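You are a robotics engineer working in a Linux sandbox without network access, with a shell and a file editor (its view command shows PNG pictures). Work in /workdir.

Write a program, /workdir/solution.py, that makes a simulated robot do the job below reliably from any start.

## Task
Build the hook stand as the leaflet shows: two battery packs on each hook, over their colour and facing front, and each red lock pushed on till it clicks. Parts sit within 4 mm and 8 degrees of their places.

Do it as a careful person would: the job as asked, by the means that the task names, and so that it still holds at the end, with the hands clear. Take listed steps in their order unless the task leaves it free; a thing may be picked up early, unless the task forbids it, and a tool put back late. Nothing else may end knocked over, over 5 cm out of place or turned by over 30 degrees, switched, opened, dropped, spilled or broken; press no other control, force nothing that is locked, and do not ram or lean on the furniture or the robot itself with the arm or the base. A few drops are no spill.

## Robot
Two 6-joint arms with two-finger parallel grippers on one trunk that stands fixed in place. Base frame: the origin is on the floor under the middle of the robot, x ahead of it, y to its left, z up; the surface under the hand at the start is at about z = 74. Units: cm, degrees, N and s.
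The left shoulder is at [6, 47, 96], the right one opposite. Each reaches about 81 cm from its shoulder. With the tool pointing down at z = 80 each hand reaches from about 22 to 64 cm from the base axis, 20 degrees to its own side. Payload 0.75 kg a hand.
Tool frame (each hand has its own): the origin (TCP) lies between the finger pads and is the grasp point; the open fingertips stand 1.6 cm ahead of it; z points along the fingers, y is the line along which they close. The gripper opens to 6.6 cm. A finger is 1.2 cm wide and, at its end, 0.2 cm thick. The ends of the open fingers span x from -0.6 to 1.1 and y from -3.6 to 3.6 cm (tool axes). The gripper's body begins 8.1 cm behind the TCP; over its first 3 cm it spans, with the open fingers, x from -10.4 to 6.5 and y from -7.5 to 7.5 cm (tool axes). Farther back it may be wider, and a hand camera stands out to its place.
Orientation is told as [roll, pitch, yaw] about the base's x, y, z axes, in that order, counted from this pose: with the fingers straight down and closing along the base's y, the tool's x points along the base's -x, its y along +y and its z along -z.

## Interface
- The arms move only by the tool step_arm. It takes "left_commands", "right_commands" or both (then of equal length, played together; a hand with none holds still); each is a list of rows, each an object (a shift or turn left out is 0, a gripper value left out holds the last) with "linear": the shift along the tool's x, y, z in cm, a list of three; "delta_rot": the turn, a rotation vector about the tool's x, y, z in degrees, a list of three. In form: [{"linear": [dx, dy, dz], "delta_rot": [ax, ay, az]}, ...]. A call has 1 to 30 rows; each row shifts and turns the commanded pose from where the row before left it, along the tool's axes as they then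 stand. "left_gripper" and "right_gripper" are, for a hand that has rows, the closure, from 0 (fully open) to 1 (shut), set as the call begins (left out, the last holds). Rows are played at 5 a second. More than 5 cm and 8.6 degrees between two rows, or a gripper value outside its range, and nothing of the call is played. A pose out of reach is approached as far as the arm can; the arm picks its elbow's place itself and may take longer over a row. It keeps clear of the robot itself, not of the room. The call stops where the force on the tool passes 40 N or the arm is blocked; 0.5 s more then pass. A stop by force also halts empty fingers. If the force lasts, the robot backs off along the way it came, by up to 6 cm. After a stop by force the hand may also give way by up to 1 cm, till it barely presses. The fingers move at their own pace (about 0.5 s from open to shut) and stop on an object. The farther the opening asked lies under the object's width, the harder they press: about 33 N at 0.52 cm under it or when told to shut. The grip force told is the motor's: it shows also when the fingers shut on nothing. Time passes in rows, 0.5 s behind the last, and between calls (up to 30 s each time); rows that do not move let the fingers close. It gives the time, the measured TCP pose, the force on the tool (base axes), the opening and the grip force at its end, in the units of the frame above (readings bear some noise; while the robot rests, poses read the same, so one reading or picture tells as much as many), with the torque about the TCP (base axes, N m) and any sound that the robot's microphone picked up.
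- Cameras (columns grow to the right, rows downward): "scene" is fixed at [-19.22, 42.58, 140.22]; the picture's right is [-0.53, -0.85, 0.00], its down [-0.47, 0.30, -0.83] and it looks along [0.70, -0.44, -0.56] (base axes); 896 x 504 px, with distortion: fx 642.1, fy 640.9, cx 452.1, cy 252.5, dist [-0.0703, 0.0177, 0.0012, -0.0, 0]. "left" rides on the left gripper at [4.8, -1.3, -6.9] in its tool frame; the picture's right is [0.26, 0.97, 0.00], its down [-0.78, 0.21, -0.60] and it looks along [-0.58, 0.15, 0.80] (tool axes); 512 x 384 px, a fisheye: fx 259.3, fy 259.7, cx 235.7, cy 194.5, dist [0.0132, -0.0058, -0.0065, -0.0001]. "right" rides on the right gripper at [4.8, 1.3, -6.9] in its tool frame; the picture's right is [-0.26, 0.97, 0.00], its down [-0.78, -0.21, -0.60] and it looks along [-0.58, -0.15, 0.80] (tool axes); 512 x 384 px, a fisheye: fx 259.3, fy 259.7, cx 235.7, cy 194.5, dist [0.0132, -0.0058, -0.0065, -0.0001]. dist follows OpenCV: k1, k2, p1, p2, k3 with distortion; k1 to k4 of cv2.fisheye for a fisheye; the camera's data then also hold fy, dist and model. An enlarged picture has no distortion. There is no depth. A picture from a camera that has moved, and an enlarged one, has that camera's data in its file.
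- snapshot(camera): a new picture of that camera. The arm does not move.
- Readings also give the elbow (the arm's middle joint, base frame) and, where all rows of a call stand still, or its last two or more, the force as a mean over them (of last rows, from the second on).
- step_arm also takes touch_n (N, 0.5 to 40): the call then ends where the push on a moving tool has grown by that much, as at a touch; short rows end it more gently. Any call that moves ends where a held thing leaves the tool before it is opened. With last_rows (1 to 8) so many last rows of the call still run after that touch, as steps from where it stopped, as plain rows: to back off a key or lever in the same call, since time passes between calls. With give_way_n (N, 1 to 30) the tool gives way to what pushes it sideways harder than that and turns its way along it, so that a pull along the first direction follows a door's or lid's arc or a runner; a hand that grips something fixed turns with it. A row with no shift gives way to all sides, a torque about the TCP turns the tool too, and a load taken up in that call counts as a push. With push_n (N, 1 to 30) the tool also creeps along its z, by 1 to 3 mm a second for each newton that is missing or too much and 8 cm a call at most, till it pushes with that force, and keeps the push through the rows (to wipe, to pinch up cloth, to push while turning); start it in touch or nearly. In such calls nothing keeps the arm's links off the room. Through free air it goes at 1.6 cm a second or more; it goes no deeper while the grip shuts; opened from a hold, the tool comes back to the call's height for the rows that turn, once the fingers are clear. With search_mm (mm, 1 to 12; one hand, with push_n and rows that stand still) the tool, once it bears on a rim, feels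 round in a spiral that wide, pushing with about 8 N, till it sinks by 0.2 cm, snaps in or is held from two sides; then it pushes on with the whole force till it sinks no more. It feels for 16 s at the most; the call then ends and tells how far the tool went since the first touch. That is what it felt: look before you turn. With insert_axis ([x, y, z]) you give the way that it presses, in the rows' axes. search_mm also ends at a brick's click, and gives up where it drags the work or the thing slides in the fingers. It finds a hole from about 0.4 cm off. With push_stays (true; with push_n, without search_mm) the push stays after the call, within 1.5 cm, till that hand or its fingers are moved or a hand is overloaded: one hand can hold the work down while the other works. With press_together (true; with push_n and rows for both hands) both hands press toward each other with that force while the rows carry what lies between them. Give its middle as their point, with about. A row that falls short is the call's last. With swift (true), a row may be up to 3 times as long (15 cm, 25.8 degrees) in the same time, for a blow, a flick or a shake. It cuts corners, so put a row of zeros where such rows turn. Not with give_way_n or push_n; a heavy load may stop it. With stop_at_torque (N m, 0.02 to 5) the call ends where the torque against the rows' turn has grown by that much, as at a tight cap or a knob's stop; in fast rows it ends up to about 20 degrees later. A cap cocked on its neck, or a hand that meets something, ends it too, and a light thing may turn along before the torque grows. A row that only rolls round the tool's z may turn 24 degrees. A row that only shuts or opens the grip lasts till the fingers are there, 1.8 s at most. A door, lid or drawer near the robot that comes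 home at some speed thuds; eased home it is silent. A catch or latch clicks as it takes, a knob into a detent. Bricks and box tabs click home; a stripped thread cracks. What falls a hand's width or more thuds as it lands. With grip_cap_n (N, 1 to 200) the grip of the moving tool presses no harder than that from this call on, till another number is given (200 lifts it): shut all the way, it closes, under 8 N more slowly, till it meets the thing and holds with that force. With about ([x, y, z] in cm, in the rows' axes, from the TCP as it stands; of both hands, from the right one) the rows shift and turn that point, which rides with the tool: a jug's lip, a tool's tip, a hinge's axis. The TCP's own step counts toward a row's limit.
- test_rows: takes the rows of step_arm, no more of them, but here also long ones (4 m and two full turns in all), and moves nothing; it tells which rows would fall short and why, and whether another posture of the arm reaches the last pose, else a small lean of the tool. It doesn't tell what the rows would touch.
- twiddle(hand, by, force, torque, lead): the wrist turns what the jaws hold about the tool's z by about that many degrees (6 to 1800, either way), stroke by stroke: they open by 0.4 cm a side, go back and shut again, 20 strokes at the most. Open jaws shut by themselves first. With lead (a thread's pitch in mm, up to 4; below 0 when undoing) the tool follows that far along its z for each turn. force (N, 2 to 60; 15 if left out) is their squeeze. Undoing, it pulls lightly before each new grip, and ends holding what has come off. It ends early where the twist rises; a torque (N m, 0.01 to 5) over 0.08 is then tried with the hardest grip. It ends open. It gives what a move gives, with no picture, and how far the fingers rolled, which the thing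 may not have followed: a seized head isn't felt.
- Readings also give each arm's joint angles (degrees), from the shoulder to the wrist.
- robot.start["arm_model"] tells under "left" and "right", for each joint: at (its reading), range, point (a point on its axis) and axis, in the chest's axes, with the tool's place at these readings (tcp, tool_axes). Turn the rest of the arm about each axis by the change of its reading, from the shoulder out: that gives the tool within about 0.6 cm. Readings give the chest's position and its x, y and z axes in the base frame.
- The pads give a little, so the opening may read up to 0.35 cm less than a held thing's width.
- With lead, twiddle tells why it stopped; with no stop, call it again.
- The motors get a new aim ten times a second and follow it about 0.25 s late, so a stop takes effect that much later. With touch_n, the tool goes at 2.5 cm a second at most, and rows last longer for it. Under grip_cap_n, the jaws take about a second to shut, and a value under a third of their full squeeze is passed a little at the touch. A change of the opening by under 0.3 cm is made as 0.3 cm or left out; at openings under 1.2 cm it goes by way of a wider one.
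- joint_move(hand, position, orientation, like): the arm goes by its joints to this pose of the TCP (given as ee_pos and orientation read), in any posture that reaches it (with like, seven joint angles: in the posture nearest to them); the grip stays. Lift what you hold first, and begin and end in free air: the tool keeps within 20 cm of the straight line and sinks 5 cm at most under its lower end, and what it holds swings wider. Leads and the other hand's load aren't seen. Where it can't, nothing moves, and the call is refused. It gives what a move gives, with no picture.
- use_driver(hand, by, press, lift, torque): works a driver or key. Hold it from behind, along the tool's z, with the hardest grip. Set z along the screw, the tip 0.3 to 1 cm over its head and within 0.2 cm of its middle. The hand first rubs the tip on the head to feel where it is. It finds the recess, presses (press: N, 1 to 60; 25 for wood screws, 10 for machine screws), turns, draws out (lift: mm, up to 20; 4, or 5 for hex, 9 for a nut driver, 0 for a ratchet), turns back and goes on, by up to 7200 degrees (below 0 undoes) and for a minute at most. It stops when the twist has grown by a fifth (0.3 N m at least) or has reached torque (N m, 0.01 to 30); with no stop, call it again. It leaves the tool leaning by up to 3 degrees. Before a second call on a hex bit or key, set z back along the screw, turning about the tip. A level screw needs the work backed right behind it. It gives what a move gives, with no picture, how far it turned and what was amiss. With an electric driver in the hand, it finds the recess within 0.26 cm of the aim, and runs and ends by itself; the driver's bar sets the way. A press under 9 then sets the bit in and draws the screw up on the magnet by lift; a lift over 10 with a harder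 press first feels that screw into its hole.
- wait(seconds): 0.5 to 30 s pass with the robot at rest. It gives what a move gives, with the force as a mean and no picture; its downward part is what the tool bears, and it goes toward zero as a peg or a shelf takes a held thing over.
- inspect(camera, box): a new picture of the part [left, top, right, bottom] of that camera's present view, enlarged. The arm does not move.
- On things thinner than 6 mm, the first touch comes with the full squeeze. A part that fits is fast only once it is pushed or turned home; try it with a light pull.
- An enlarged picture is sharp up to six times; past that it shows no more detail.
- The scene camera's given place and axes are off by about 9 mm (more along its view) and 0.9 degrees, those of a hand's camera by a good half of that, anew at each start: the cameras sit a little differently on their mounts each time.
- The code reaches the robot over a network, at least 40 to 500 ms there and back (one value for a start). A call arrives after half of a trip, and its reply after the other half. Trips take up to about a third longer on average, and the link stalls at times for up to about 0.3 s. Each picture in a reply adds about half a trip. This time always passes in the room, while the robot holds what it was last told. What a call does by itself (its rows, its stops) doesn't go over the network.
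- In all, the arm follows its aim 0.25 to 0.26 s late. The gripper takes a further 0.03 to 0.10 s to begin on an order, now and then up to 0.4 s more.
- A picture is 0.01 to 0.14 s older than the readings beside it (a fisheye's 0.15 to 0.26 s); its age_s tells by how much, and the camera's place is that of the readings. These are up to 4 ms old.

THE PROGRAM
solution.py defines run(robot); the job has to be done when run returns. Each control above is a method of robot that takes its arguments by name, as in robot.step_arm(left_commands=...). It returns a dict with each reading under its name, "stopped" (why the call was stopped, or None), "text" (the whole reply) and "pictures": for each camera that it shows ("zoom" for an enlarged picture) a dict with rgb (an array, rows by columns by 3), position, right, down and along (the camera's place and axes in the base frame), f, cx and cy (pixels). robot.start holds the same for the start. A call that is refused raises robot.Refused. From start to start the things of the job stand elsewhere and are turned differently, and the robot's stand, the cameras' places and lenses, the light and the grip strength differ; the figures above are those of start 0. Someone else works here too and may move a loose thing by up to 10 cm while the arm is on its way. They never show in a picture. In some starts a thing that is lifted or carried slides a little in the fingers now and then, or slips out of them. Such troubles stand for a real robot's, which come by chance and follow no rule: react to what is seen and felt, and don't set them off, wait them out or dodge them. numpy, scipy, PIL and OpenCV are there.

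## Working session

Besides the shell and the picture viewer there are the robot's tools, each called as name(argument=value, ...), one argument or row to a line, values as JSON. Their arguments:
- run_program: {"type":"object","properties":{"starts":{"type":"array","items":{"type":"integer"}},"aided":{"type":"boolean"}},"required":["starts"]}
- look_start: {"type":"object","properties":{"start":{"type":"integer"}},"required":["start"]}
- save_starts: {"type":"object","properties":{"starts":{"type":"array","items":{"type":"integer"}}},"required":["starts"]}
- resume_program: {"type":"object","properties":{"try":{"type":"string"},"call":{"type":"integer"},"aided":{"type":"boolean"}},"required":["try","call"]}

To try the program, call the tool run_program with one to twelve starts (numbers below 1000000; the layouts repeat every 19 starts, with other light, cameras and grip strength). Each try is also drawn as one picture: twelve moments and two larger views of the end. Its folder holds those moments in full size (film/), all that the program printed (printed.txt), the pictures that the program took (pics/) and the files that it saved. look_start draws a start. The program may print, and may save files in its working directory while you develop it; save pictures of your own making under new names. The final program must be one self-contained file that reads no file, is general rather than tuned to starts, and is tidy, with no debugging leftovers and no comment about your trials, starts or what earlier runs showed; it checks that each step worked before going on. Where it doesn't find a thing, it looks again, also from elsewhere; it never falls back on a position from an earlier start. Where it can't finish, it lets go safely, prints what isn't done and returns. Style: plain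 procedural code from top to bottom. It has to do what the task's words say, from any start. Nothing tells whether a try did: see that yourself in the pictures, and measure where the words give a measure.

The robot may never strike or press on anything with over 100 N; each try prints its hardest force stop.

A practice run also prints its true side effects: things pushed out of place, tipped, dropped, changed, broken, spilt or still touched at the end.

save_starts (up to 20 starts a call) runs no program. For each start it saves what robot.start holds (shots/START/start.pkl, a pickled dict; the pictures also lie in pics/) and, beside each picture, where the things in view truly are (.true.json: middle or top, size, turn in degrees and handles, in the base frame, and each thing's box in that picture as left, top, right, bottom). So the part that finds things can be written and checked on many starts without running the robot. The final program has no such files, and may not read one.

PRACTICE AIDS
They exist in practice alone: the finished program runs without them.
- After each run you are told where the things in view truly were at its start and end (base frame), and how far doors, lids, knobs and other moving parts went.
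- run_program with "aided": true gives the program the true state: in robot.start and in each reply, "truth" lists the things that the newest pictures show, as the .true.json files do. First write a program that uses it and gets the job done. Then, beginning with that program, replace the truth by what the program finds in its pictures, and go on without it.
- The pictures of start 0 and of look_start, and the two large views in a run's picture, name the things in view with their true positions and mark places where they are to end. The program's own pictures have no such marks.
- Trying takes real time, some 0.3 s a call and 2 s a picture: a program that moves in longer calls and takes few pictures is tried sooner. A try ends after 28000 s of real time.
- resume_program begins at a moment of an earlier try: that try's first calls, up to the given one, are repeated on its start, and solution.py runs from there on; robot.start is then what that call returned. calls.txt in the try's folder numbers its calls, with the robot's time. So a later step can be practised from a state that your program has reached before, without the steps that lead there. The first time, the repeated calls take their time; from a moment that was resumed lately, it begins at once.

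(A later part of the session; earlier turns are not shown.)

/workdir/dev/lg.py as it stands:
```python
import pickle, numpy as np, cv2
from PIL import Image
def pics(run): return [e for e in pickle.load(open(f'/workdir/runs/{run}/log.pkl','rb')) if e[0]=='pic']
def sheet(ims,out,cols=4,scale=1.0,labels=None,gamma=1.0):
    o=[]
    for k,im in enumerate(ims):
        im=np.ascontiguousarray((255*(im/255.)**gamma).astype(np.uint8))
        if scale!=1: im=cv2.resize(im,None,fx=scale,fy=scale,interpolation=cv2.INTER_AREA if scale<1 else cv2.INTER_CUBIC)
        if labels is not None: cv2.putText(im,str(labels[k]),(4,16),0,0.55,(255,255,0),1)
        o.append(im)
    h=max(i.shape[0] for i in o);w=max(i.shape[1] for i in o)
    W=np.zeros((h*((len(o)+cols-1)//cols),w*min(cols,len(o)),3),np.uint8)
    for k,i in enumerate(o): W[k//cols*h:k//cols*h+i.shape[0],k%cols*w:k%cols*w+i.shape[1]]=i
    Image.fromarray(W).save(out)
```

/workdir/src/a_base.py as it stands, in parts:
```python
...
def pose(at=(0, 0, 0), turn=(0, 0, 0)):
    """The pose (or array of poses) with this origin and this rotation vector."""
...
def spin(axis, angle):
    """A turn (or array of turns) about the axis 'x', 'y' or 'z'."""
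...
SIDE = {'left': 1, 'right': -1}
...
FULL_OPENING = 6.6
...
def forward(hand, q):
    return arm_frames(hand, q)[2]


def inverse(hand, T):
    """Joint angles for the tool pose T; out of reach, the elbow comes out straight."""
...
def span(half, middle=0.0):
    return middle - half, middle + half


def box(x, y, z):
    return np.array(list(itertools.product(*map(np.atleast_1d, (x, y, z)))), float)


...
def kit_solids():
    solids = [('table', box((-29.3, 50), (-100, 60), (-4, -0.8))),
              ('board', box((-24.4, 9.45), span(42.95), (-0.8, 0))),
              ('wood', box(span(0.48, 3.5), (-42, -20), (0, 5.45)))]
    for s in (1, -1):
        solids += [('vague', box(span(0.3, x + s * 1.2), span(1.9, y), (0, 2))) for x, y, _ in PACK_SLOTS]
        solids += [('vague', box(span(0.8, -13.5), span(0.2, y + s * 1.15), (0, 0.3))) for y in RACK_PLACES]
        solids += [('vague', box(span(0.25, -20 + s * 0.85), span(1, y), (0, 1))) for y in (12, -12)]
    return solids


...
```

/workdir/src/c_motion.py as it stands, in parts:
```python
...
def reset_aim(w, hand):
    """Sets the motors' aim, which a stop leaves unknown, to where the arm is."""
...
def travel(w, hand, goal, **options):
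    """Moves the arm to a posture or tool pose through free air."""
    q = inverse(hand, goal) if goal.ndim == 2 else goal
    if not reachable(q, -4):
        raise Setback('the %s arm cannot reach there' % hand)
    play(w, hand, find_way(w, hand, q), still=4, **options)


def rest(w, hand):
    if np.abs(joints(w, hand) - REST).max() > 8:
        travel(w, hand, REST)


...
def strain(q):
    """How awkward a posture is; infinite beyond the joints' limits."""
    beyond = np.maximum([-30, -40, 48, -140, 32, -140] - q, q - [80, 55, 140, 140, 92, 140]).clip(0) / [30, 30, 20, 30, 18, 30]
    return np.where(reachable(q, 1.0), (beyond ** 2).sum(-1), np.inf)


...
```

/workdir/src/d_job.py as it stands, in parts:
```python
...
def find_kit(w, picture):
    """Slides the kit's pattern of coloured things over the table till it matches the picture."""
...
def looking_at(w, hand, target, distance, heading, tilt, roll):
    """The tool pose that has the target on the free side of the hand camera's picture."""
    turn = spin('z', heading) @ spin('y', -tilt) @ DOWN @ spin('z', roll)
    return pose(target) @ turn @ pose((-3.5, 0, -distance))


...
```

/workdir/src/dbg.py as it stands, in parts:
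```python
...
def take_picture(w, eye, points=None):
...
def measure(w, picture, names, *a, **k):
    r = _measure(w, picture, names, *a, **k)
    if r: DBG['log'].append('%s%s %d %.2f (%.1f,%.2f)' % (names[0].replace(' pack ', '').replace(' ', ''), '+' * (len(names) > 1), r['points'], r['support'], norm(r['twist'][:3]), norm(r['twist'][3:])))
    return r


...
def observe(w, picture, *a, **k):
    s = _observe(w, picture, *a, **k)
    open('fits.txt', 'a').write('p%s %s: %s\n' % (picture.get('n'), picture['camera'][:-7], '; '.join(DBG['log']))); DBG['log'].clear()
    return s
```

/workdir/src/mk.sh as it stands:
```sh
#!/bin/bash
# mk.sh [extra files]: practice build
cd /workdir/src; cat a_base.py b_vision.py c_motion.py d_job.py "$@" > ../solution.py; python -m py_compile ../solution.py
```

```bash
cd /workdir/src; cat c_motion.py
```

```text
# ---------------------------------------------------------------- moving

SAG = np.array([0, 0.16, 0.15, 0.64, 0.28, 0])          # degrees that a joint gives per N m of weight
DEAD_BAND = np.array([0.3, 0.19, 0.19, 0.05, 0.03, 0.3])  # degrees that it trails by friction, plus 0.07 per N m


class Setback(Exception):
    """A step did not work; the caller looks at how things stand and goes on from there."""


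def joints(w, hand):
    return w['nodes'][hand]['q'] + w['nodes'][hand]['zero']


def held_by(w, hand):
    return next((name for name, node in w['nodes'].items() if node['parent'] == hand and 'shape' in node), None)


def reset_aim(w, hand):
    """Sets the motors' aim, which a stop leaves unknown, to where the arm is."""
    arm = w['nodes'][hand]
    q = arm['q'] - SAG * gravity_torque(hand, arm['q'])
    arm.update(aim=forward(hand, q), push=np.zeros(6), drift=np.zeros(6))
    angles = Rotation.from_matrix(arm['aim'][:3, :3] @ TOOL_DOWN).as_euler('xyz', degrees=True)
    try:
        take_readings(w, w['robot'].joint_move(hand=hand, position=arm['aim'][:3, 3].tolist(),
                                               orientation=angles.tolist(), like=np.insert(q, 2, 0).tolist()))
    except w['robot'].Refused:
        pass


def send_rows(w, hand, rows, **options):
    for k in range(0, len(rows), 30):
        reply = w['robot'].step_arm(**{hand + '_commands': rows[k:k + 30]}, **options)
        take_readings(w, reply)
        if reply['stopped']:
            reset_aim(w, hand)
            raise Setback('the %s arm stopped: %s' % (hand, reply['stopped']))
    return reply


def play(w, hand, path, still=3, free=True, extra=0.0, **options):
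    """Leads the arm through these true joint angles, aiming off for weight and friction."""
    arm = w['nodes'][hand]
    rows, at = [], arm['q']
    for q in path:
        wanted = q - arm['zero']
        weight = gravity_torque(hand, wanted)
        moves = np.abs(wanted - at) > 0.04
        arm['push'] = np.where(moves, np.sign(wanted - at), 0.5 * arm['push'])
        at = np.where(moves, wanted, at)
        aim = wanted - SAG * weight - arm['drift'] + arm['push'] * (DEAD_BAND + 0.07 * np.abs(weight)) + extra
        for T in blend(arm['aim'], forward(hand, aim), 4.8, 8.3):
            d = twist(inv(arm['aim']) @ T)
            rows.append({'linear': d[3:].tolist(), 'delta_rot': d[:3].tolist()})
            arm['aim'] = T
    reply = send_rows(w, hand, rows + [{}] * still, **options)
    if free:
        arm['drift'] = np.clip(arm['drift'] + 0.5 * (arm['q'] - at), -2, 2)
    return reply


def reachable(q, margin=0.0):
    return ((q > LOWEST + margin) & (q < HIGHEST - margin)).all(-1)


def go_straight(w, hand, T, step=2.0, **options):
    path = inverse(hand, blend(where(w, hand), T, step))
    if not reachable(path, -4).all() or np.abs(np.diff(np.vstack([joints(w, hand), path]), axis=0)).max() > 40:
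        raise Setback('the %s arm cannot go straight there' % hand)
    return play(w, hand, path, **options)


def settle(w, hand, T, within=0.09, tries=3, **options):
    """Goes straight to the tool pose T and corrects what is left; returns how far off the tool ends."""
    for _ in range(tries):
        go_straight(w, hand, T, **options)
        off = twist(inv(T) @ where(w, hand))
        if norm(off[3:]) < within and norm(off[:3]) < 5 * within:
            break
    return norm(off[3:])


def set_grip(w, hand, opening, force=200):
    closure = float(np.clip(1 - opening / FULL_OPENING, 0, 1))
    rows = [{}] * (3 if force == 200 else 7)
    return send_rows(w, hand, rows, **{hand + '_gripper': closure, 'grip_cap_n': force})


def hand_points(hand, width):
    """Sample points of a gripper in its tool frame, and the room that each should keep."""
    points = np.vstack([carry(T, shape['points']) for _, shape, T in gripper_bodies(hand, np.eye(4), width)])
    return points, np.interp(points[:, 2], (-8, -3, 1.6), (0.6, 0.3, 0))


def arm_room(hand, q, points, margin, scene):
    """The clearance of the hand (given by its points) and the forearm in each of the postures q."""
    _, elbow, tool = arm_frames(hand, q)
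    return np.minimum(clearance(scene, carry(tool, points), margin), clearance(scene, carry(elbow, LINK['points']), 0.8))


def obstacles(w, hand, leave_out=()):
    return scenery(thing_bodies(w, leave_out) + arm_bodies(w, OTHER[hand]) + [('trunk', TRUNK, np.eye(4))])


def joint_line(hand, a, b):
    """Postures from a (left out) to b, spaced for one row each."""
    tools = forward(hand, np.linspace(a, b, 9))
    d = twist(inv(tools[:-1]) @ tools[1:])
    n = int(8 * max(norm(d[:, 3:], axis=1).max() / 3.5, norm(d[:, :3], axis=1).max() / 7)) + 1
    return np.linspace(a, b, n + 1)[1:]


def find_way(w, hand, goal):
    """Postures that lead the arm, and what it holds, to the goal posture without touching anything."""
    load = held_by(w, hand)
    points, margin = hand_points(hand, w['nodes'][hand]['width'])
    if load:
        cargo = carry(w['nodes'][load]['T'], w['nodes'][load]['shape']['points'])
        points, margin = np.vstack([points, cargo]), np.r_[margin, np.zeros(len(cargo))]
    scene = obstacles(w, hand, [load])
    ends = np.array([joints(w, hand), goal])
    end_room, end_places = arm_room(hand, ends, points, margin, scene), forward(hand, ends)[:, :3, 3]

    def is_clear(a, b):
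        q = np.linspace(a, b, 2 * len(joint_line(hand, a, b)) + 1)
        away = norm(forward(hand, q)[:, None, :3, 3] - end_places, axis=2)
        needed = np.minimum((np.minimum(end_room, 1.0) - 0.25 + 0.15 * away).min(1), 1.3)
        return all((arm_room(hand, q[k::4], points, margin, scene) >= needed[k::4]).all() for k in range(min(4, len(q))))

    if is_clear(*ends):
        return joint_line(hand, *ends)
    random = np.random.default_rng(0)
    trees = [[[ends[0]]], [[ends[1]]]]
    for trial in range(300):
        side, size = trial % 2, min(4 + trial * 0.6, 35)
        branch = trees[side][random.integers(len(trees[side])) if trial > 60 else 0]
        jump = random.normal(size=6) * [0.5, 0.5, 0.7, 1, 0.7, 1] - [0, 0.8, 0, 0, 0, 0]
        q = np.clip(branch[-1] + size * jump + random.uniform(0, 0.4) * (ends[1 - side] - branch[-1]), LOWEST, HIGHEST)
        if is_clear(branch[-1], q):
            trees[side].append(branch + [q])
            for other in [trees[1 - side][0]] + trees[1 - side][1:][-3:]:
                if is_clear(q, other[-1]):
                    stops = (branch + [q] + other[::-1])[::1 - 2 * side]
                    return np.vstack([np.vstack([joint_line(hand, a, b), b]) for a, b in zip(stops, stops[1:])])
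    raise Setback('the %s arm finds no free way' % hand)


def travel(w, hand, goal, **options):
    """Moves the arm to a posture or tool pose through free air."""
    q = inverse(hand, goal) if goal.ndim == 2 else goal
    if not reachable(q, -4):
        raise Setback('the %s arm cannot reach there' % hand)
    play(w, hand, find_way(w, hand, q), still=4, **options)


def rest(w, hand):
    if np.abs(joints(w, hand) - REST).max() > 8:
        travel(w, hand, REST)


# ---------------------------------------------------------------- choosing grasps

DOWN = pose(turn=(0, 180, 0))
BACK_OFF = 4.5


def pinches(points, turns, depth, width, cost):
    """Grasps (tool poses in the part's frame) that pinch each point, in each turn, so deep behind the fingertips."""
    turns = np.reshape(turns, (-1, 4, 4))
    return [{'tool': pose(point) @ turn @ roll @ pose((0.08 * depth - 0.35, 0, depth - 1.6)), 'point': np.array(point, float),
             'width': width, 'cost': cost(point)}
            for point in points for turn in turns for roll in spin('z', (0, 180))]


def grasps_for(kind):
    """Ways to hold a part; the cost says how much less fit a way is for putting the part in its place."""
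    around = np.arange(0, 360, 15)
    sideways = spin('x', np.arange(-75, 76, 15)) @ spin('z', 90) @ DOWN
    if kind == 'bar':
        level = spin('z', around) @ spin('x', 90) @ spin('y', -90) @ DOWN
        return (pinches([(0, y, 1.35) for y in (0, 7.4, -7.4)], sideways, 0.3, 1.0, lambda p: 0.2 * abs(p[1]))
                + pinches([(0, y, 1.55) for y in (0, 7.4, -7.4)], level, 0.35, 3.1, lambda p: 0.2 * abs(p[1])))
    if kind == 'pack':
        return (pinches([(0, 0, z) for z in (3.4, 1.7, 0, -1.7, -3.4)], spin('y', around) @ DOWN, 0.8, 5.6, lambda p: 0.15 * (3.4 - p[2]))
                + pinches([(0, y, 2.8) for y in (1.8, -1.8)], sideways, 0.3, 0.26, lambda p: 2))
    round_about = spin('x', np.arange(0, 360, 22.5))[:, None] @ spin('y', np.arange(-72, 73, 12)) @ DOWN
    if kind == 'hook':
        return pinches([(x, 0, PEG_LEVEL) for x in (-2.6, -4.2, -5.8, -7.4)], round_about, 0.7, 0.4, lambda p: 0.6 * (-2.6 - p[0]))
    return pinches([(-0.1, 0, 0)], round_about, 0.4, 1.8, lambda p: 0)


def opening_for(grasp):
    return min(grasp['width'] + 1.7, FULL_OPENING)


def backed_off(tool, distances=BACK_OFF):
    return tool @ pose(np.multiply.outer(distances, (0, 0, -1)))


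def make_kind(solids, kind, symmetries):
    shape = make_shape(solids)
    scene, grasps = scenery([(kind, shape, np.eye(4))]), []
    clouds = {}
    for grasp in grasps_for(kind):
        if grasp['width'] not in clouds:
            clouds[grasp['width']] = hand_points('left', opening_for(grasp))[0]
        if clearance(scene, carry(backed_off(grasp['tool'], np.array([0, 2.0])), clouds[grasp['width']]), most=0.5).min() > 0.35:
            grasps.append(grasp)
    return {'name': kind, 'grasps': grasps, 'symmetries': symmetries}


def strain(q):
    """How awkward a posture is; infinite beyond the joints' limits."""
    beyond = np.maximum([-30, -40, 48, -140, 32, -140] - q, q - [80, 55, 140, 140, 92, 140]).clip(0) / [30, 30, 20, 30, 18, 30]
    return np.where(reachable(q, 1.0), (beyond ** 2).sum(-1), np.inf)


def postures(hand, tools, way):
    """For tool poses in the part's frame: the postures along the part's way, and backing off from its end."""
    tools = tools[..., None, :, :]
    return inverse(hand, np.concatenate([way @ tools, backed_off(way[-1] @ tools, np.array([2, BACK_OFF]))], -3))


def reach_cost(hand, tools, way):
    q = postures(hand, tools, way)
    camera_up = (way[-1] @ tools)[..., 2, :3] @ [-0.58, 0, 0.8]
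    return np.where(np.ptp(q, axis=-2).max(-1) < 50, strain(q).max(-1), np.inf) + 1.5 * (camera_up + 1)


def room_cost(hand, grasp, way, scene):
    """Grows as the open hand's clearance along the way shrinks; infinite if it would touch something."""
    q = postures(hand, grasp['tool'], way)
    points, margin = hand_points(hand, opening_for(grasp))
    if carry(forward(hand, q[len(way) - 1]), points)[:, 2].min() < BOARD_TOP - 1.5:
        return np.inf
    room = arm_room(hand, q, points, margin, scene).min()
    return np.inf if room < 0.03 else max(0.7 - room, 0) * 3


def turned(grasp, symmetry):
    return dict(grasp, tool=symmetry @ grasp['tool'], point=symmetry[:3, :3] @ grasp['point'] + symmetry[:3, 3])


def workable(hand, grasps, way, scene, most, extra=0.0):
    """Up to so many (cost, grasp) pairs with which the hand can take the part along the way, cheapest first."""
    costs = reach_cost(hand, np.array([grasp['tool'] for grasp in grasps]), way) + extra
    found = []
    for k in np.argsort(costs)[:np.isfinite(costs).sum()]:
        cost = costs[k] + room_cost(hand, grasps[k], way, scene)
        if np.isfinite(cost):
            found.append((cost, grasps[k]))
            if len(found) == most:
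                break
    return sorted(found, key=lambda pair: pair[0])
```

```bash
cd /workdir/src; cat d_job.py; echo ------; cat dbg.py; echo ------; cat view.py; echo -----; cat x_a.py
```

```text
# ---------------------------------------------------------------- finding the kit

def likeness(picture, material):
    """For each pixel, from 0 to 1: how much it looks like this strong colour."""
    colour, wanted = tint(picture['image'])[..., :2], TINTS[MATERIALS.index(material), :2]
    along = colour @ wanted / (wanted @ wanted)
    across = colour @ (wanted[::-1] * [1, -1]) / (wanted @ wanted) / np.maximum(along, 0.5)
    return (np.clip((along - 0.45) / 0.25, 0, 1) * np.exp(-(across / 0.35) ** 2)).astype(np.float32)


def find_kit(w, picture):
    """Slides the kit's pattern of coloured things over the table till it matches the picture."""
    marks = [(colour, (-11.2, y, 0.6)) for colour, y in LABELS.items()] + [('red', (-13.5, y, 0.9)) for y in RACK_PLACES]
    marks += [(colour, (x, y, 7)) for x, y, colour in PACK_SLOTS]
    grid = box(np.arange(35, 80), np.arange(-25, 26), np.arange(-15, 16, 5))
    places = pose(grid * [1, 1, 0] + [0, 0, BOARD_TOP], grid * [0, 0, 1])
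    camera = where(w, picture['camera'])
    blur = picture['f'] * (0.015 if picture['camera'] == 'scene camera' else 0.05)
    at = project(picture, carry(inv(camera) @ places, np.array([point for _, point in marks])))
    seen = ((at > 0) & (at < picture['image'].shape[1::-1])).all(2)
    score = 0
    for colour in {colour for colour, _ in marks}:
        near = np.sqrt(cv2.GaussianBlur(likeness(picture, colour), (0, 0), blur)).clip(0, 0.5) * 2
        score = score + (pixels(near, at) * seen)[:, [c == colour for c, _ in marks]].sum(1)
    put(w, 'kit', None, places[score.argmax()], (0.05, 0.05, 2.5, 1.5, 1.5, 0.1))
    return score.max()


def start_world(robot):
    w = {'robot': robot, 'nodes': {}, 'P': np.zeros((0, 0))}
    for hand in SIDE:
        add_node(w, hand, (0.7, 0.7, 0.7, 2.2, 2.2, 2.2), parent=None, zero=np.zeros(6))
    take_readings(w, robot.start)
    for eye, lens in robot.start['pictures'].items():
        parent = eye if eye in SIDE else None
        mount = inv(w['nodes'][eye]['tool'] if parent else np.eye(4)) @ camera_reading(lens)
        spread = (0.4, 0.4, 0.4, 0.35, 0.35, 0.7) if parent else (0.7, 0.7, 0.7, 0.6, 0.6, 1.3)
        add_node(w, eye + ' camera', spread, parent=parent, T=mount, mount=mount, lens=lens)
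    add_node(w, 'kit', np.zeros(6), parent=None, T=pose((55, 0, BOARD_TOP)), shape=make_shape(kit_solids(), 5))
    add_node(w, 'stand', (0.03, 0.03, 0.5, 0.2, 0.2, 0.02), parent='kit', T=pose((-0.53, 0, 0)), shape=make_shape(stand_solids(), 5))

    def add_part(name, kind, solids, at, spread):
        add_node(w, name, spread, parent='kit', T=pose(at), shape=make_shape(solids), kind=kind)

    bar = make_kind(bar_solids(), 'bar', spin('z', (0, 180)))
    hook = make_kind(hook_solids(), 'hook', spin('z', (0,)))
    pack = make_kind(pack_solids('teal'), 'pack', spin('z', (0,)))
    lock = make_kind(lock_solids(), 'lock', spin('x', np.arange(0, 360, 22.5)))
    add_part('crossbar', bar, bar_solids(), (-20, 0, 0), (0.1, 1, 0.5, 0.15, 0.4, 0.03))
    for k, y in enumerate(RACK_PLACES):
        add_part('hook %d' % (k + 1), hook, hook_solids(), (3.5, y, 5.53), (0.5, 1.5, 1.5, 0.08, 0.3, 0.08))
        add_part('lock %d' % (k + 1), lock, lock_solids(), (-13.5, y, 0.9), (0.1, 0.5, 3, 0.25, 0.15, 0.03))
    for x, y, colour in PACK_SLOTS:
        name = '%s pack %d' % (colour, 1 + ('%s pack 1' % colour in w['nodes']))
        add_part(name, pack, pack_solids(colour), (x, y, 4.75), (0.3, 1.5, 1.5, 0.1, 0.4, 0.04))
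    return w


def looking_at(w, hand, target, distance, heading, tilt, roll):
    """The tool pose that has the target on the free side of the hand camera's picture."""
    turn = spin('z', heading) @ spin('y', -tilt) @ DOWN @ spin('z', roll)
    return pose(target) @ turn @ pose((-3.5, 0, -distance))


def survey(w):
    """Finds the kit, then learns the errors of both arms and of all cameras from a few views of it."""
    for hand in SIDE:
        reset_aim(w, hand)
    picture = take_picture(w, 'scene')
    find_kit(w, picture)
    observe(w, picture)
    for hand in SIDE:
        rest(w, hand)
    for hand, s in SIDE.items():
        kit = where(w, 'kit')
        views = ((-10, 10, 30, 10, 25, 0, 6.6), (-8, 4, 28, 35, 45, -70, 1.5), (-10, 22, 26, -10, 30, 70, 4), (-12, 12, 24, 30, 10, 0, 6.6))
        for x, y, distance, heading, tilt, roll, opening in views:
            tool = looking_at(w, hand, carry(kit, np.array([[x, s * y, 0]]))[0], distance, -s * heading, tilt, s * roll)
            travel(w, hand, tool, **{hand + '_gripper': 1 - opening / FULL_OPENING})
            picture = take_picture(w, hand)
            measure(w, picture, [hand])
            observe(w, picture)
        rest(w, hand)
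------


# ================================================================ practice harness
import pickle, time, os, sys
np.set_printoptions(precision=2, suppress=True, linewidth=200)
DBG = {'calls': 0, 'pic': 0, 'log': [], 't0': time.time(), 'wait': 0.0, 'truth': None, 'clock': 0}


class Spy:
    def __init__(s, robot):
        s.robot = robot; s.start = robot.start; s.Refused = robot.Refused

    def __getattr__(s, name):
        def call(**kw):
            t = time.time()
            try:
                r = getattr(s.robot, name)(**kw)
            finally:
                DBG['calls'] += 1; DBG['wait'] += time.time() - t
            if r.get('truth'): DBG['truth'] = r['truth']
            DBG['clock'] = r.get('clock', DBG['clock']); DBG['last'] = r
            keys = [k for k in r if 'sound' in k]
            if keys or r.get('stopped'): print('   [call %d]' % DBG['calls'], r.get('stopped'), {k: r[k] for k in keys})
            return r
        return call


def stamp(): return '[c%d p%d %.0fs cpu%.0f]' % (DBG['calls'], DBG['pic'], time.time() - DBG['t0'], time.time() - DBG['t0'] - DBG['wait'])


def bare(w):
    nodes = {n: {k: (v['name'] if k == 'kind' else v) for k, v in node.items() if k not in ('shape', 'lens')} for n, node in w['nodes'].items()}
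    return pickle.loads(pickle.dumps(dict({k: v for k, v in w.items() if k != 'robot'}, nodes=nodes)))


def restore(w, saved):
    for k, v in saved.items():
        if k != 'nodes': w[k] = v
    for n, node in saved['nodes'].items():
        w['nodes'][n].pop('lost', None); w['nodes'][n].update({k: v for k, v in node.items() if k != 'kind'})


def checkpoint(w, tag):
    pickle.dump((DBG['calls'], DBG['pic'], bare(w)), open('ck_%04d.pkl' % DBG['calls'], 'wb')); print('==', tag, stamp())


_take_picture, _measure = take_picture, measure


def take_picture(w, eye, points=None):
    picture = _take_picture(w, eye, points); DBG['pic'] += 1; picture['n'] = DBG['pic']
    zoom = DBG['last']['pictures']['zoom']
    small = {k: v for k, v in picture.items() if k != 'image'}; small['jpg'] = cv2.imencode('.jpg', zoom['rgb'], [1, 95, cv2.IMWRITE_JPEG_SAMPLING_FACTOR, cv2.IMWRITE_JPEG_SAMPLING_FACTOR_444])[1]
    state = bare(w); state['P'] = state['P'].astype(np.float64)
    os.makedirs('st', exist_ok=True); pickle.dump((small, state, DBG['calls'], DBG['truth']), open('st/%03d.pkl' % DBG['pic'], 'wb'))
    return picture


def measure(w, picture, names, *a, **k):
    r = _measure(w, picture, names, *a, **k)
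    if r: DBG['log'].append('%s%s %d %.2f (%.1f,%.2f)' % (names[0].replace(' pack ', '').replace(' ', ''), '+' * (len(names) > 1), r['points'], r['support'], norm(r['twist'][:3]), norm(r['twist'][3:])))
    return r


_observe = observe


def observe(w, picture, *a, **k):
    s = _observe(w, picture, *a, **k)
    open('fits.txt', 'a').write('p%s %s: %s\n' % (picture.get('n'), picture['camera'][:-7], '; '.join(DBG['log']))); DBG['log'].clear()
    return s
------
"""view.py run pic... : overlays of the model (before the fit: cyan, after: magenta)"""
import sys; sys.path.insert(0,'/workdir/dev')
from lg import sheet
for f in ('a_base','b_vision','c_motion','d_job','dbg'): exec(open('/workdir/src/%s.py'%f).read())
observe,measure,take_picture=_observe,measure,_take_picture
class Fake:
    start=pickle.load(open('/workdir/shots/0/start.pkl','rb'))
_W=[]
def load(run,n):
    if not _W: _W.append(start_world(Fake))
    w=_W[0]; pic,state,calls,truth=pickle.load(open('/workdir/runs/%s/st/%03d.pkl'%(run,n),'rb')); restore(w,state)
    pic['rgb']=cv2.imdecode(pic['jpg'],1); pic['image']=cv2.GaussianBlur(pic['rgb'].astype(np.float32)/255,(0,0),.8); pic['truth']=truth; pic['calls']=calls
    return w,pic
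def overlay(w,pic,im,col,z=1):
    B=thing_bodies(w)+arm_bodies(w,'left')+arm_bodies(w,'right'); sc=scenery(B); cam=where(w,pic['camera'])
    for b in thing_bodies(w):
        o=outline(pic,cam,sc,b,7/z)
        if o:
            for p in np.round((project(pic,o[0])+.5)*z-.5).astype(int): cv2.circle(im,tuple(map(int,p)),1,col,-1)
def picture_of(run,n,mode='fit',z=1):
    w,pic=load(run,n); im=np.ascontiguousarray(cv2.resize((255*(pic['rgb']/255.)**.65).astype(np.uint8),None,fx=z,fy=z,interpolation=cv2.INTER_CUBIC))
    if mode in('both','pre'): overlay(w,pic,im,(0,255,255),z)
    if mode in('both','fit'): observe(w,pic); print(n,'; '.join(DBG['log'])); DBG['log'].clear(); overlay(w,pic,im,(255,0,255),z)
    return im
if __name__=='__main__':
    run,mode,scale,cols=sys.argv[1],sys.argv[2],float(sys.argv[3]),int(sys.argv[4]); N=list(map(int,sys.argv[5:]))
    sheet([picture_of(run,n,mode,max(scale,1)) for n in N],'/tmp/a.png',cols,min(scale,1),labels=N)
-----


def run(robot):
    w = start_world(Spy(robot)); print(stamp())
    survey(w); checkpoint(w, 'survey')
    print('kit', twist(where(w, 'kit')), 'stand', twist(w['nodes']['stand']['T']))
    for h in SIDE:
        n = w['nodes'][h]; c = w['nodes'][h + ' camera']; sd = np.sqrt(np.diag(w['P']))
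        print(h, n['zero'], sd[n['slot']], 'cam', twist(inv(c['mount']) @ c['T']), sd[c['slot']], 'drift', n['drift'])
```

View /workdir/start0/pics/000_scene.png

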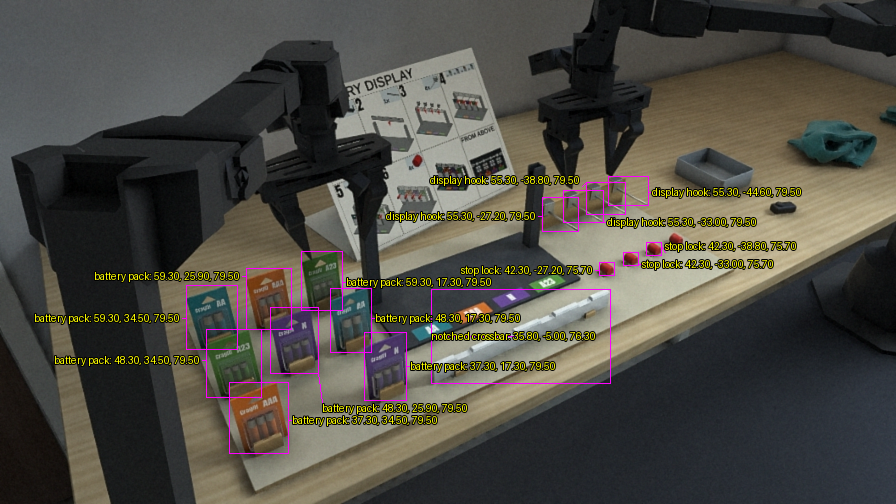

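```bash
cd /workdir; ls; ls runs; ls runs/007*; cat shots/0/pics/*scene*.true.json | head -c 2500; cat dev/lg.py
```

```text
dev
mont.py
pics
runs
shots
solution.py
src
start0
002_start11
003_start11
004_start17
005_start0
005_start11
005_start15
005_start7
006_start14
006_start17
006_start2
007_start18
007_start5
runs/007_start18:
calls.txt
film
film.png
fr.pkl
log.pkl
pics
printed.txt
solution.py

runs/007_start5:
calls.txt
film
film.png
fr.pkl
log.pkl
pics
printed.txt
solution.py
{"time_s": 0.0, "things": [{"name": "notched crossbar", "centre": [35.8, -5.0, 76.3], "size": [32.2, 1.0, 3.1], "yaw": -90.0, "tilt": 0, "foot_top_z": [74.8, 77.9], "box": [431, 289, 610, 383]}, {"name": "display hook", "centre": [55.3, -27.2, 79.5], "size": [2.4, 2.8, 9.9], "yaw": -90.0, "tilt": 87, "foot_top_z": [77.8, 81.1], "box": [542, 197, 578, 231]}, {"name": "battery pack", "centre": [59.3, 34.5, 79.5], "size": [5.6, 1.7, 9.5], "yaw": -90.0, "tilt": 0, "foot_top_z": [74.8, 84.3], "box": [186, 285, 237, 349]}, {"name": "battery pack", "centre": [48.3, 17.3, 79.5], "size": [5.6, 1.7, 9.5], "yaw": -90.0, "tilt": 0, "foot_top_z": [74.8, 84.3], "box": [330, 288, 371, 352]}, {"name": "display hook", "centre": [55.3, -33.0, 79.5], "size": [2.4, 2.8, 9.9], "yaw": -90.0, "tilt": 87, "foot_top_z": [77.8, 81.1], "box": [563, 190, 603, 222]}, {"name": "battery pack", "centre": [59.3, 25.9, 79.5], "size": [5.6, 1.7, 9.5], "yaw": -90.0, "tilt": 0, "foot_top_z": [74.8, 84.3], "box": [246, 268, 291, 329]}, {"name": "battery pack", "centre": [37.3, 34.5, 79.5], "size": [5.6, 1.7, 9.5], "yaw": -90.0, "tilt": 0, "foot_top_z": [74.8, 84.3], "box": [229, 382, 288, 453]}, {"name": "display hook", "centre": [55.3, -38.8, 79.5], "size": [2.4, 2.8, 9.9], "yaw": -90.0, "tilt": 87, "foot_top_z": [77.8, 81.1],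 "box": [586, 182, 625, 214]}, {"name": "battery pack", "centre": [48.3, 25.9, 79.5], "size": [5.6, 1.7, 9.5], "yaw": -90.0, "tilt": 0, "foot_top_z": [74.8, 84.3], "box": [270, 307, 318, 373]}, {"name": "battery pack", "centre": [37.3, 17.3, 79.5], "size": [5.6, 1.7, 9.5], "yaw": -90.0, "tilt": 0, "foot_top_z": [74.8, 84.3], "box": [364, 332, 406, 400]}, {"name": "display hook", "centre": [55.3, -44.6, 79.5], "size": [2.4, 2.8, 9.9], "yaw": -90.0, "tilt": 87, "foot_top_z": [77.8, 81.1], "box": [608, 176, 648, 205]}, {"name": "battery pack", "centre": [59.3, 17.3, 79.5], "size": [5.6, 1.7, 9.5], "yaw": -90.0, "tilt": 0, "foot_top_z": [74.8, 84.3], "box": [301, 251, 342, 310]}, {"name": "battery pack", "centre": [48.3, 34.5, 79.5], "size": [5.6, 1.7, 9.5], "yaw": -90.0, "tilt": 0, "foot_top_z": [74.8, 84.3], "box": [206, 329, 261, 397]}, {"name": "stop lock", "centre": [42.3, -27.2, 75.7], "size": [1.8, 1.8, 2.0], "yaw": -90.0, "tilt": 90, "foot_top_z": [74.6, 76.8], "box": [599, 262, 614, 275]}, {"name": "stop lock", "centre": [42.3, -33.0, 75.7], "size": [1.8, 1.8, 2.0], "yaw": -90.0, "tilt": 90, "foot_top_z": [74.6, 76.8], "box": [623, 252, 638, 265]}, {"name": "stop loimport pickle, numpy as np, cv2
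from PIL import Image
def pics(run): return [e for e in pickle.load(open(f'/workdir/runs/{run}/log.pkl','rb')) if e[0]=='pic']
def sheet(ims,out,cols=4,scale=1.0,labels=None,gamma=1.0):
    o=[]
    for k,im in enumerate(ims):
        im=np.ascontiguousarray((255*(im/255.)**gamma).astype(np.uint8))
        if scale!=1: im=cv2.resize(im,None,fx=scale,fy=scale,interpolation=cv2.INTER_AREA if scale<1 else cv2.INTER_CUBIC)
        if labels is not None: cv2.putText(im,str(labels[k]),(4,16),0,0.55,(255,255,0),1)
        o.append(im)
    h=max(i.shape[0] for i in o);w=max(i.shape[1] for i in o)
    W=np.zeros((h*((len(o)+cols-1)//cols),w*min(cols,len(o)),3),np.uint8)
    for k,i in enumerate(o): W[k//cols*h:k//cols*h+i.shape[0],k%cols*w:k%cols*w+i.shape[1]]=i
    Image.fromarray(W).save(out)
```

```bash
cd /workdir/src; cat > /tmp/t1.py <<'E'
import sys; sys.path.insert(0,'/workdir/src')
from view import *
for at,heading,tilt,roll in (((42,14,104),-25,15,0),((38,10,101),-35,40,-70),((42,24,102),10,25,70),((38,16,103),-45,25,150),((46,36,102),0,10,0),((38,14,101),-10,30,-140)):
    T=pose(at)@spin('z',heading)@spin('y',-tilt)@DOWN@spin('z',roll)
    q=inverse('left',T); view=T[:3,:3]@[-.58,.15,.8]; c=T[:3,3]+T[:3,:3]@[4.8,-1.3,-6.9]
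    print(q.round(),strain(q).round(2),'looks at',(c+view*(75-c[2])/view[2]).round(), 'tool axis',(T[:3,3]+T[:3,2]*(75-T[2,3])/T[2,2]).round())
print(forward('left',REST))
E
python /tmp/t1.py
```

```text
[45. 16. 74. -5. 76. 20.] 0.0 looks at [78.  5. 75.] tool axis [49. 11. 75.]
[ 54.   4. 104. -21.  36. 102.] 0.0 looks at [74. 18. 75.] tool axis [56. -3. 75.]
[ 41.   3.  98. -21.  65. -12.] 0.0 looks at [76.  6. 75.] tool axis [54. 26. 75.]
[  44.    1.   98.    1.   56. -151.] 0.14 looks at [28.  8. 75.] tool axis [47.  7. 75.]
[17.  5. 92. -3. 73. 17.] 0.0 looks at [74. 42. 75.] tool axis [51. 36. 75.]
[  55.    6.   97.  -25.   57. -165.] 0.71 looks at [37. 21. 75.] tool axis [53. 11. 75.]
[[ -0.96   0.09   0.26  33.68]
 [  0.08   1.    -0.02  44.58]
 [ -0.26   0.    -0.97 103.79]
 [  0.     0.     0.     1.  ]]
```

```bash
cd /workdir/src; cat > /tmp/t1.py <<'E'
import sys; sys.path.insert(0,'/workdir/src')
from view import *
for at,heading,tilt,roll in (((36,16,102),-15,0,0),((34,8,101),-30,25,-70),((42,28,102),0,10,80),((40,18,103),-35,35,160),((38,32,102),0,0,0),((40,14,101),-20,35,-130)):
    T=pose(at)@spin('z',heading)@spin('y',-tilt)@DOWN@spin('z',roll)
    q=inverse('left',T); view=T[:3,:3]@[-.35,.15,.93]; c=T[:3,3]+T[:3,:3]@[4.8,-1.3,-6.9]
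    print(q.round(),strain(q).round(2),'looks at',(c+view*(77-c[2])/view[2]).round(), 'tool axis',(T[:3,3]+T[:3,2]*(75-T[2,3])/T[2,2]).round())
E
python /tmp/t1.py
```

```text
[46. 14. 79. -0. 87. 31.] 0.0 looks at [44. 18. 77.] tool axis [36. 16. 75.]
[ 59.  10.  91. -14.  58. 104.] 0.0 looks at [47. 10. 77.] tool axis [44.  2. 75.]
[ 30.   4.  94.  -5.  74. -49.] 0.0 looks at [52. 21. 77.] tool axis [47. 28. 75.]
[  42.   -4.  107.   -6.   42. -149.] 0.1 looks at [45.  6. 77.] tool axis [56.  7. 75.]
[25. -1. 98. -0. 82. 25.] 0.0 looks at [45. 36. 77.] tool axis [38. 32. 75.]
[ 51.   5. 101. -24.  46. 174.] inf looks at [48. 14. 77.] tool axis [57.  8. 75.]
```

```bash
cd /workdir/src; python - <<'E'
s=open('d_job.py').read()
i=s.index('def looking_at(')
s=s[:i]+'''SURVEY = [((46, 14, 79, 0, 87, 31), 6.6), ((59, 10, 91, -14, 58, 104), 1.5),
          ((42, -4, 107, -6, 42, -140), 4.0), ((25, -1, 98, 0, 82, 25), 6.6)]


def survey(w):
    """Finds the kit, then learns the errors of both arms and of all cameras from a few views of it."""
    for hand in SIDE:
        reset_aim(w, hand)
    picture = take_picture(w, 'scene')
    find_kit(w, picture)
    observe(w, picture)
    for hand in SIDE:
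        rest(w, hand)
    for hand in SIDE:
        for posture, opening in SURVEY:
            travel(w, hand, np.array(posture, float), **{hand + '_gripper': 1 - opening / FULL_OPENING})
            picture = take_picture(w, hand)
            measure(w, picture, [hand])
            observe(w, picture)
        rest(w, hand)
'''
open('d_job.py','w').write(s)
s=open('a_base.py').read()
s=s.replace("""              ('wood', box(span(0.48, 3.5), (-42, -20), (0, 5.45)))]
""","""              ('wood', box(span(0.48, 3.5), (-42, -20), (0, 5.45))),
              ('vague', np.vstack([box((12, 25), span(45), -0.8), box((21, 25), span(45), 30)]))]
""")
open('a_base.py','w').write(s)
E
./mk.sh dbg.py x_a.py
```

```text
(no output)
```

run_program(
  starts=[0,18],
)

```text
start 0: the program ran to its end; ended at 64 s after 27 calls; force stops 0; side effects: none; picture: runs/008_start0/film.png
truly, at the start (base frame, cm): notched crossbar middle [35.8, -5.0, 76.3], turned -90.0 degrees; display hook middle [55.3, -27.2, 79.5], turned -90.0 degrees; battery pack middle [59.3, 34.5, 79.5], turned -90.0 degrees; battery pack middle [48.3, 17.3, 79.5], turned -90.0 degrees; display hook middle [55.3, -33.0, 79.5], turned -90.0 degrees; battery pack middle [59.3, 25.9, 79.5], turned -90.0 degrees; battery pack middle [37.3, 34.5, 79.5], turned -90.0 degrees; display hook middle [55.3, -38.8, 79.5], turned -90.0 degrees; battery pack middle [48.3, 25.9, 79.5], turned -90.0 degrees; battery pack middle [37.3, 17.3, 79.5], turned -90.0 degrees; display hook middle [55.3, -44.6, 79.5], turned -90.0 degrees; battery pack middle [59.3, 17.3, 79.5], turned -90.0 degrees; battery pack middle [48.3, 34.5, 79.5], turned -90.0 degrees; stop lock middle [42.3, -27.2, 75.7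], turned -90.0 degrees; stop lock middle [42.3, -33.0, 75.7], turned -90.0 degrees; stop lock middle [42.3, -38.8, 75.7], turned -90.0 degrees
truly, at the end (base frame, cm): notched crossbar middle [35.8, -5.0, 76.3], turned -90.0 degrees; display hook middle [55.3, -27.2, 79.5], turned -90.0 degrees; battery pack middle [59.3, 34.5, 79.5], turned -90.0 degrees; battery pack middle [48.3, 17.3, 79.5], turned -90.0 degrees; display hook middle [55.3, -33.0, 79.5], turned -90.0 degrees; battery pack middle [59.3, 25.9, 79.5], turned -90.0 degrees; battery pack middle [37.3, 34.5, 79.5], turned -90.0 degrees; display hook middle [55.3, -38.8, 79.5], turned -90.0 degrees; battery pack middle [48.3, 25.9, 79.5], turned -90.0 degrees; battery pack middle [37.3, 17.3, 79.5], turned -90.0 degrees; display hook middle [55.3, -44.6, 79.5], turned -90.0 degrees; battery pack middle [59.3, 17.3, 79.5], turned -90.0 degrees; battery pack middle [48.3, 34.5, 79.5], turned -90.0 degrees; stop lock middle [42.3, -27.2, 75.7], turned -90.0 degrees; stop lock middle [42.3, -33.0, 75.7], turned -90.0 degrees; stop lock middle [42.3, -38.8, 75.7], turned -90.0 degrees
[c0 p0 1s cpu1]
== survey [c27 p9 36s cpu4]
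kit [-0.03 -0.01 -0.18 56.04 -5.04 74.86] stand [-0.   -0.   -0.02 -0.54  0.02 -0.  ]
left [-0.7  -0.12  0.2   1.45 -0.56  2.57] [0.18 0.3  0.39 0.15 0.27 0.33] cam [ 0.09  0.22 -0.13  0.34  0.41 -0.71] [0.07 0.15 0.17 0.03 0.03 0.05] drift [ 0.17  0.16 -0.07 -0.13 -0.01  0.02]
right [-0.34 -0.56  0.43  1.45 -0.78  0.06] [0.18 0.3  0.39 0.14 0.26 0.32] cam [-0.05 -0.01 -0.09 -0.17 -0.2   0.3 ] [0.07 0.15 0.16 0.03 0.02 0.04] drift [-0.24 -0.02 -0.18 -0.03  0.19 -0.25]

start 18: the program ran to its end; ended at 61 s after 27 calls; force stops 0; side effects: none; picture: runs/008_start18/film.png
truly, at the start (base frame, cm): notched crossbar middle [41.6, -3.5, 76.3], turned -97.0 degrees; display hook middle [65.3, -17.2, 79.5], turned -90.0 degrees; battery pack middle [69.3, 44.5, 79.5], turned -90.0 degrees; battery pack middle [58.3, 27.3, 79.5], turned -90.0 degrees; display hook middle [65.3, -23.0, 79.5], turned -90.0 degrees; battery pack middle [69.3, 35.9, 79.5], turned -90.0 degrees; battery pack middle [47.3, 44.5, 79.5], turned -90.0 degrees; display hook middle [65.3, -28.8, 79.5], turned -90.0 degrees; battery pack middle [58.3, 35.9, 79.5], turned -90.0 degrees; battery pack middle [47.3, 27.3, 79.5], turned -90.0 degrees; display hook middle [65.3, -34.6, 79.5], turned -90.0 degrees; battery pack middle [69.3, 27.3, 79.5], turned -90.0 degrees; battery pack middle [58.3, 44.5, 79.5], turned -90.0 degrees; stop lock middle [52.3, -17.2, 75.7], turned -90.0 degrees; stop lock middle [52.3, -23.0, 75.7], turned -90.0 degrees; stop lock middle [52.3, -28.8, 75.7], turned -90.0 degrees
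truly, at the end (base frame, cm): notched crossbar middle [41.6, -3.5, 76.3], turned -97.0 degrees; display hook middle [65.3, -17.2, 79.5], turned -90.0 degrees; battery pack middle [69.3, 44.5, 79.5], turned -90.0 degrees; battery pack middle [58.3, 27.3, 79.5], turned -90.0 degrees; display hook middle [65.3, -23.0, 79.5], turned -90.0 degrees; battery pack middle [69.3, 35.9, 79.5], turned -90.0 degrees; battery pack middle [47.3, 44.5, 79.5], turned -90.0 degrees; display hook middle [65.3, -28.8, 79.5], turned -90.0 degrees; battery pack middle [58.3, 35.9, 79.5], turned -90.0 degrees; battery pack middle [47.3, 27.3, 79.5], turned -90.0 degrees; display hook middle [65.3, -34.6, 79.5], turned -90.0 degrees; battery pack middle [69.3, 27.3, 79.5], turned -90.0 degrees; battery pack middle [58.3, 44.5, 79.5], turned -90.0 degrees; stop lock middle [52.3, -17.2, 75.7], turned -90.0 degrees; stop lock middle [52.3, -23.0, 75.7], turned -90.0 degrees; stop lock middle [52.3, -28.8, 75.7], turned -90.0 degrees
[c0 p0 1s cpu1]
== survey [c27 p9 35s cpu3]
kit [ 0.02  0.04  0.55 66.26  5.53 74.84] stand [ 0.01  0.   -0.05 -0.64 -0.01 -0.  ]
left [-1.27 -0.04 -0.12  1.92  0.54 -3.09] [0.18 0.32 0.42 0.15 0.29 0.32] cam [ 0.16 -0.03 -0.33  0.24  0.03  0.11] [0.07 0.14 0.16 0.03 0.02 0.04] drift [-0.05 -0.09  0.05 -0.19  0.05  0.04]
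right [-0.02 -0.23  0.37  1.18 -2.72 -1.99] [0.19 0.32 0.42 0.16 0.32 0.36] cam [-0.27 -0.28 -0.13 -0.09 -0.47 -1.35] [0.08 0.17 0.19 0.04 0.03 0.06] drift [ 0.17 -0.01  0.07 -0.16  0.04  0.24]
```

```bash
cd /workdir; cat runs/008_start0/fits.txt; python src/view.py 008_start0 fit 0.8 4 2 3 4 5 6 7 8 9 >/dev/null
```

```text
p1 scene: stand+ 544 0.93 (0.8,1.49); kit 131 0.95 (0.1,0.16); stand 104 0.95 (0.1,0.08); crossbar 29 0.95 (0.4,0.26); hook1 14 0.90 (0.4,0.07); hook2 15 0.91 (0.5,0.10); hook3 16 0.89 (0.6,0.10); hook4 16 0.87 (0.6,0.02); purple1 24 0.98 (1.1,0.16); orange1 17 0.97 (1.1,0.11); teal1 26 0.91 (0.3,0.07); green1 8 1.00 (0.1,0.07); purple2 25 0.99 (0.1,0.03); green2 25 0.94 (0.1,0.01); orange2 25 0.95 (0.2,0.07)
p2 left: left 71 0.98 (0.3,0.88); stand+ 336 0.94 (3.0,1.54); kit 85 0.97 (0.2,0.14); stand 59 0.95 (0.2,0.06); crossbar 52 0.94 (0.8,0.24); purple1 13 0.99 (0.2,0.06); orange1 20 0.98 (0.3,0.08); teal1 17 0.99 (0.1,0.03); green1 10 0.81 (0.1,0.03); green2 17 0.97 (0.0,0.01); orange2 15 0.94 (0.1,0.01)
p3 left: left 58 0.91 (0.1,0.03); kit 99 0.94 (0.2,0.07); stand 146 0.98 (0.2,0.06); crossbar 61 0.97 (0.4,0.03); hook1 20 0.95 (0.2,0.03); hook2 9 0.89 (0.2,0.17); purple1 13 1.00 (0.1,0.02); teal1 12 0.99 (0.1,0.00); orange2 18 0.96 (0.0,0.03); teal2 12 0.88 (0.0,0.06)
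p4 left: left 65 0.96 (0.1,0.02); kit 90 0.92 (0.3,0.18); stand 131 0.94 (0.1,0.03); crossbar 22 0.82 (0.1,0.03); hook1 9 0.91 (0.2,0.01); hook2 8 0.88 (0.1,0.01); hook3 15 0.83 (0.1,0.02); hook4 15 0.82 (0.0,0.01); teal1 10 1.00 (0.1,0.00); green1 18 0.99 (0.3,0.03); purple2 18 1.00 (0.1,0.03); green2 25 0.99 (0.4,0.02); orange2 34 1.00 (0.0,0.03); teal2 31 0.99 (0.2,0.08)
p5 left: left 71 0.97 (0.0,0.01); kit 71 0.96 (0.2,0.23); stand 41 0.99 (0.0,0.05); crossbar 38 0.96 (0.2,0.03); purple1 21 0.98 (0.0,0.05); orange1 13 0.99 (0.0,0.01); green1 15 0.94 (0.0,0.01); purple2 15 0.99 (0.1,0.00); orange2 19 0.98 (0.0,0.01); teal2 17 0.98 (0.1,0.02)
p6 right: right 91 0.98 (0.2,0.42); stand+ 358 0.93 (1.9,0.84); kit 122 0.96 (0.1,0.05); stand 101 0.98 (0.1,0.04); crossbar 64 0.93 (0.6,0.11); hook4 13 0.69 (0.2,0.05); lock4 8 0.95 (0.1,0.04); purple1 13 0.96 (0.2,0.03)
p7 right: right 75 0.94 (0.1,0.02); kit 84 0.95 (0.2,0.10); stand 140 0.96 (0.2,0.02); crossbar 79 0.95 (0.1,0.06); hook1 9 0.96 (0.0,0.00); teal1 34 0.99 (0.3,0.05); purple2 9 0.97 (0.1,0.01); green2 19 0.96 (0.1,0.02); orange2 28 0.97 (0.1,0.01); teal2 9 0.97 (0.1,0.01)
p8 right: right 84 0.96 (0.1,0.02); kit 115 0.95 (0.2,0.15); stand 156 0.94 (0.1,0.05); crossbar 27 0.84 (0.2,0.05); hook1 37 0.92 (0.2,0.03); lock1 8 0.96 (0.1,0.03); hook2 45 0.90 (0.1,0.17); lock2 9 0.98 (0.1,0.02); purple1 14 0.87 (0.3,0.01); orange1 14 0.86 (0.2,0.02); teal1 12 0.92 (0.3,0.04); green1 8 0.94 (0.1,0.00); purple2 9 0.97 (0.1,0.01); green2 8 0.98 (0.2,0.02); teal2 10 0.82 (0.2,0.02)
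p9 right: right 89 0.94 (0.1,0.06); kit 122 0.90 (0.1,0.15); stand 86 0.99 (0.0,0.08); crossbar 72 0.98 (0.1,0.03); hook1 19 0.91 (0.2,0.01); hook2 18 0.92 (0.0,0.02); hook3 16 0.92 (0.1,0.06); hook4 17 0.77 (0.1,0.00)
```

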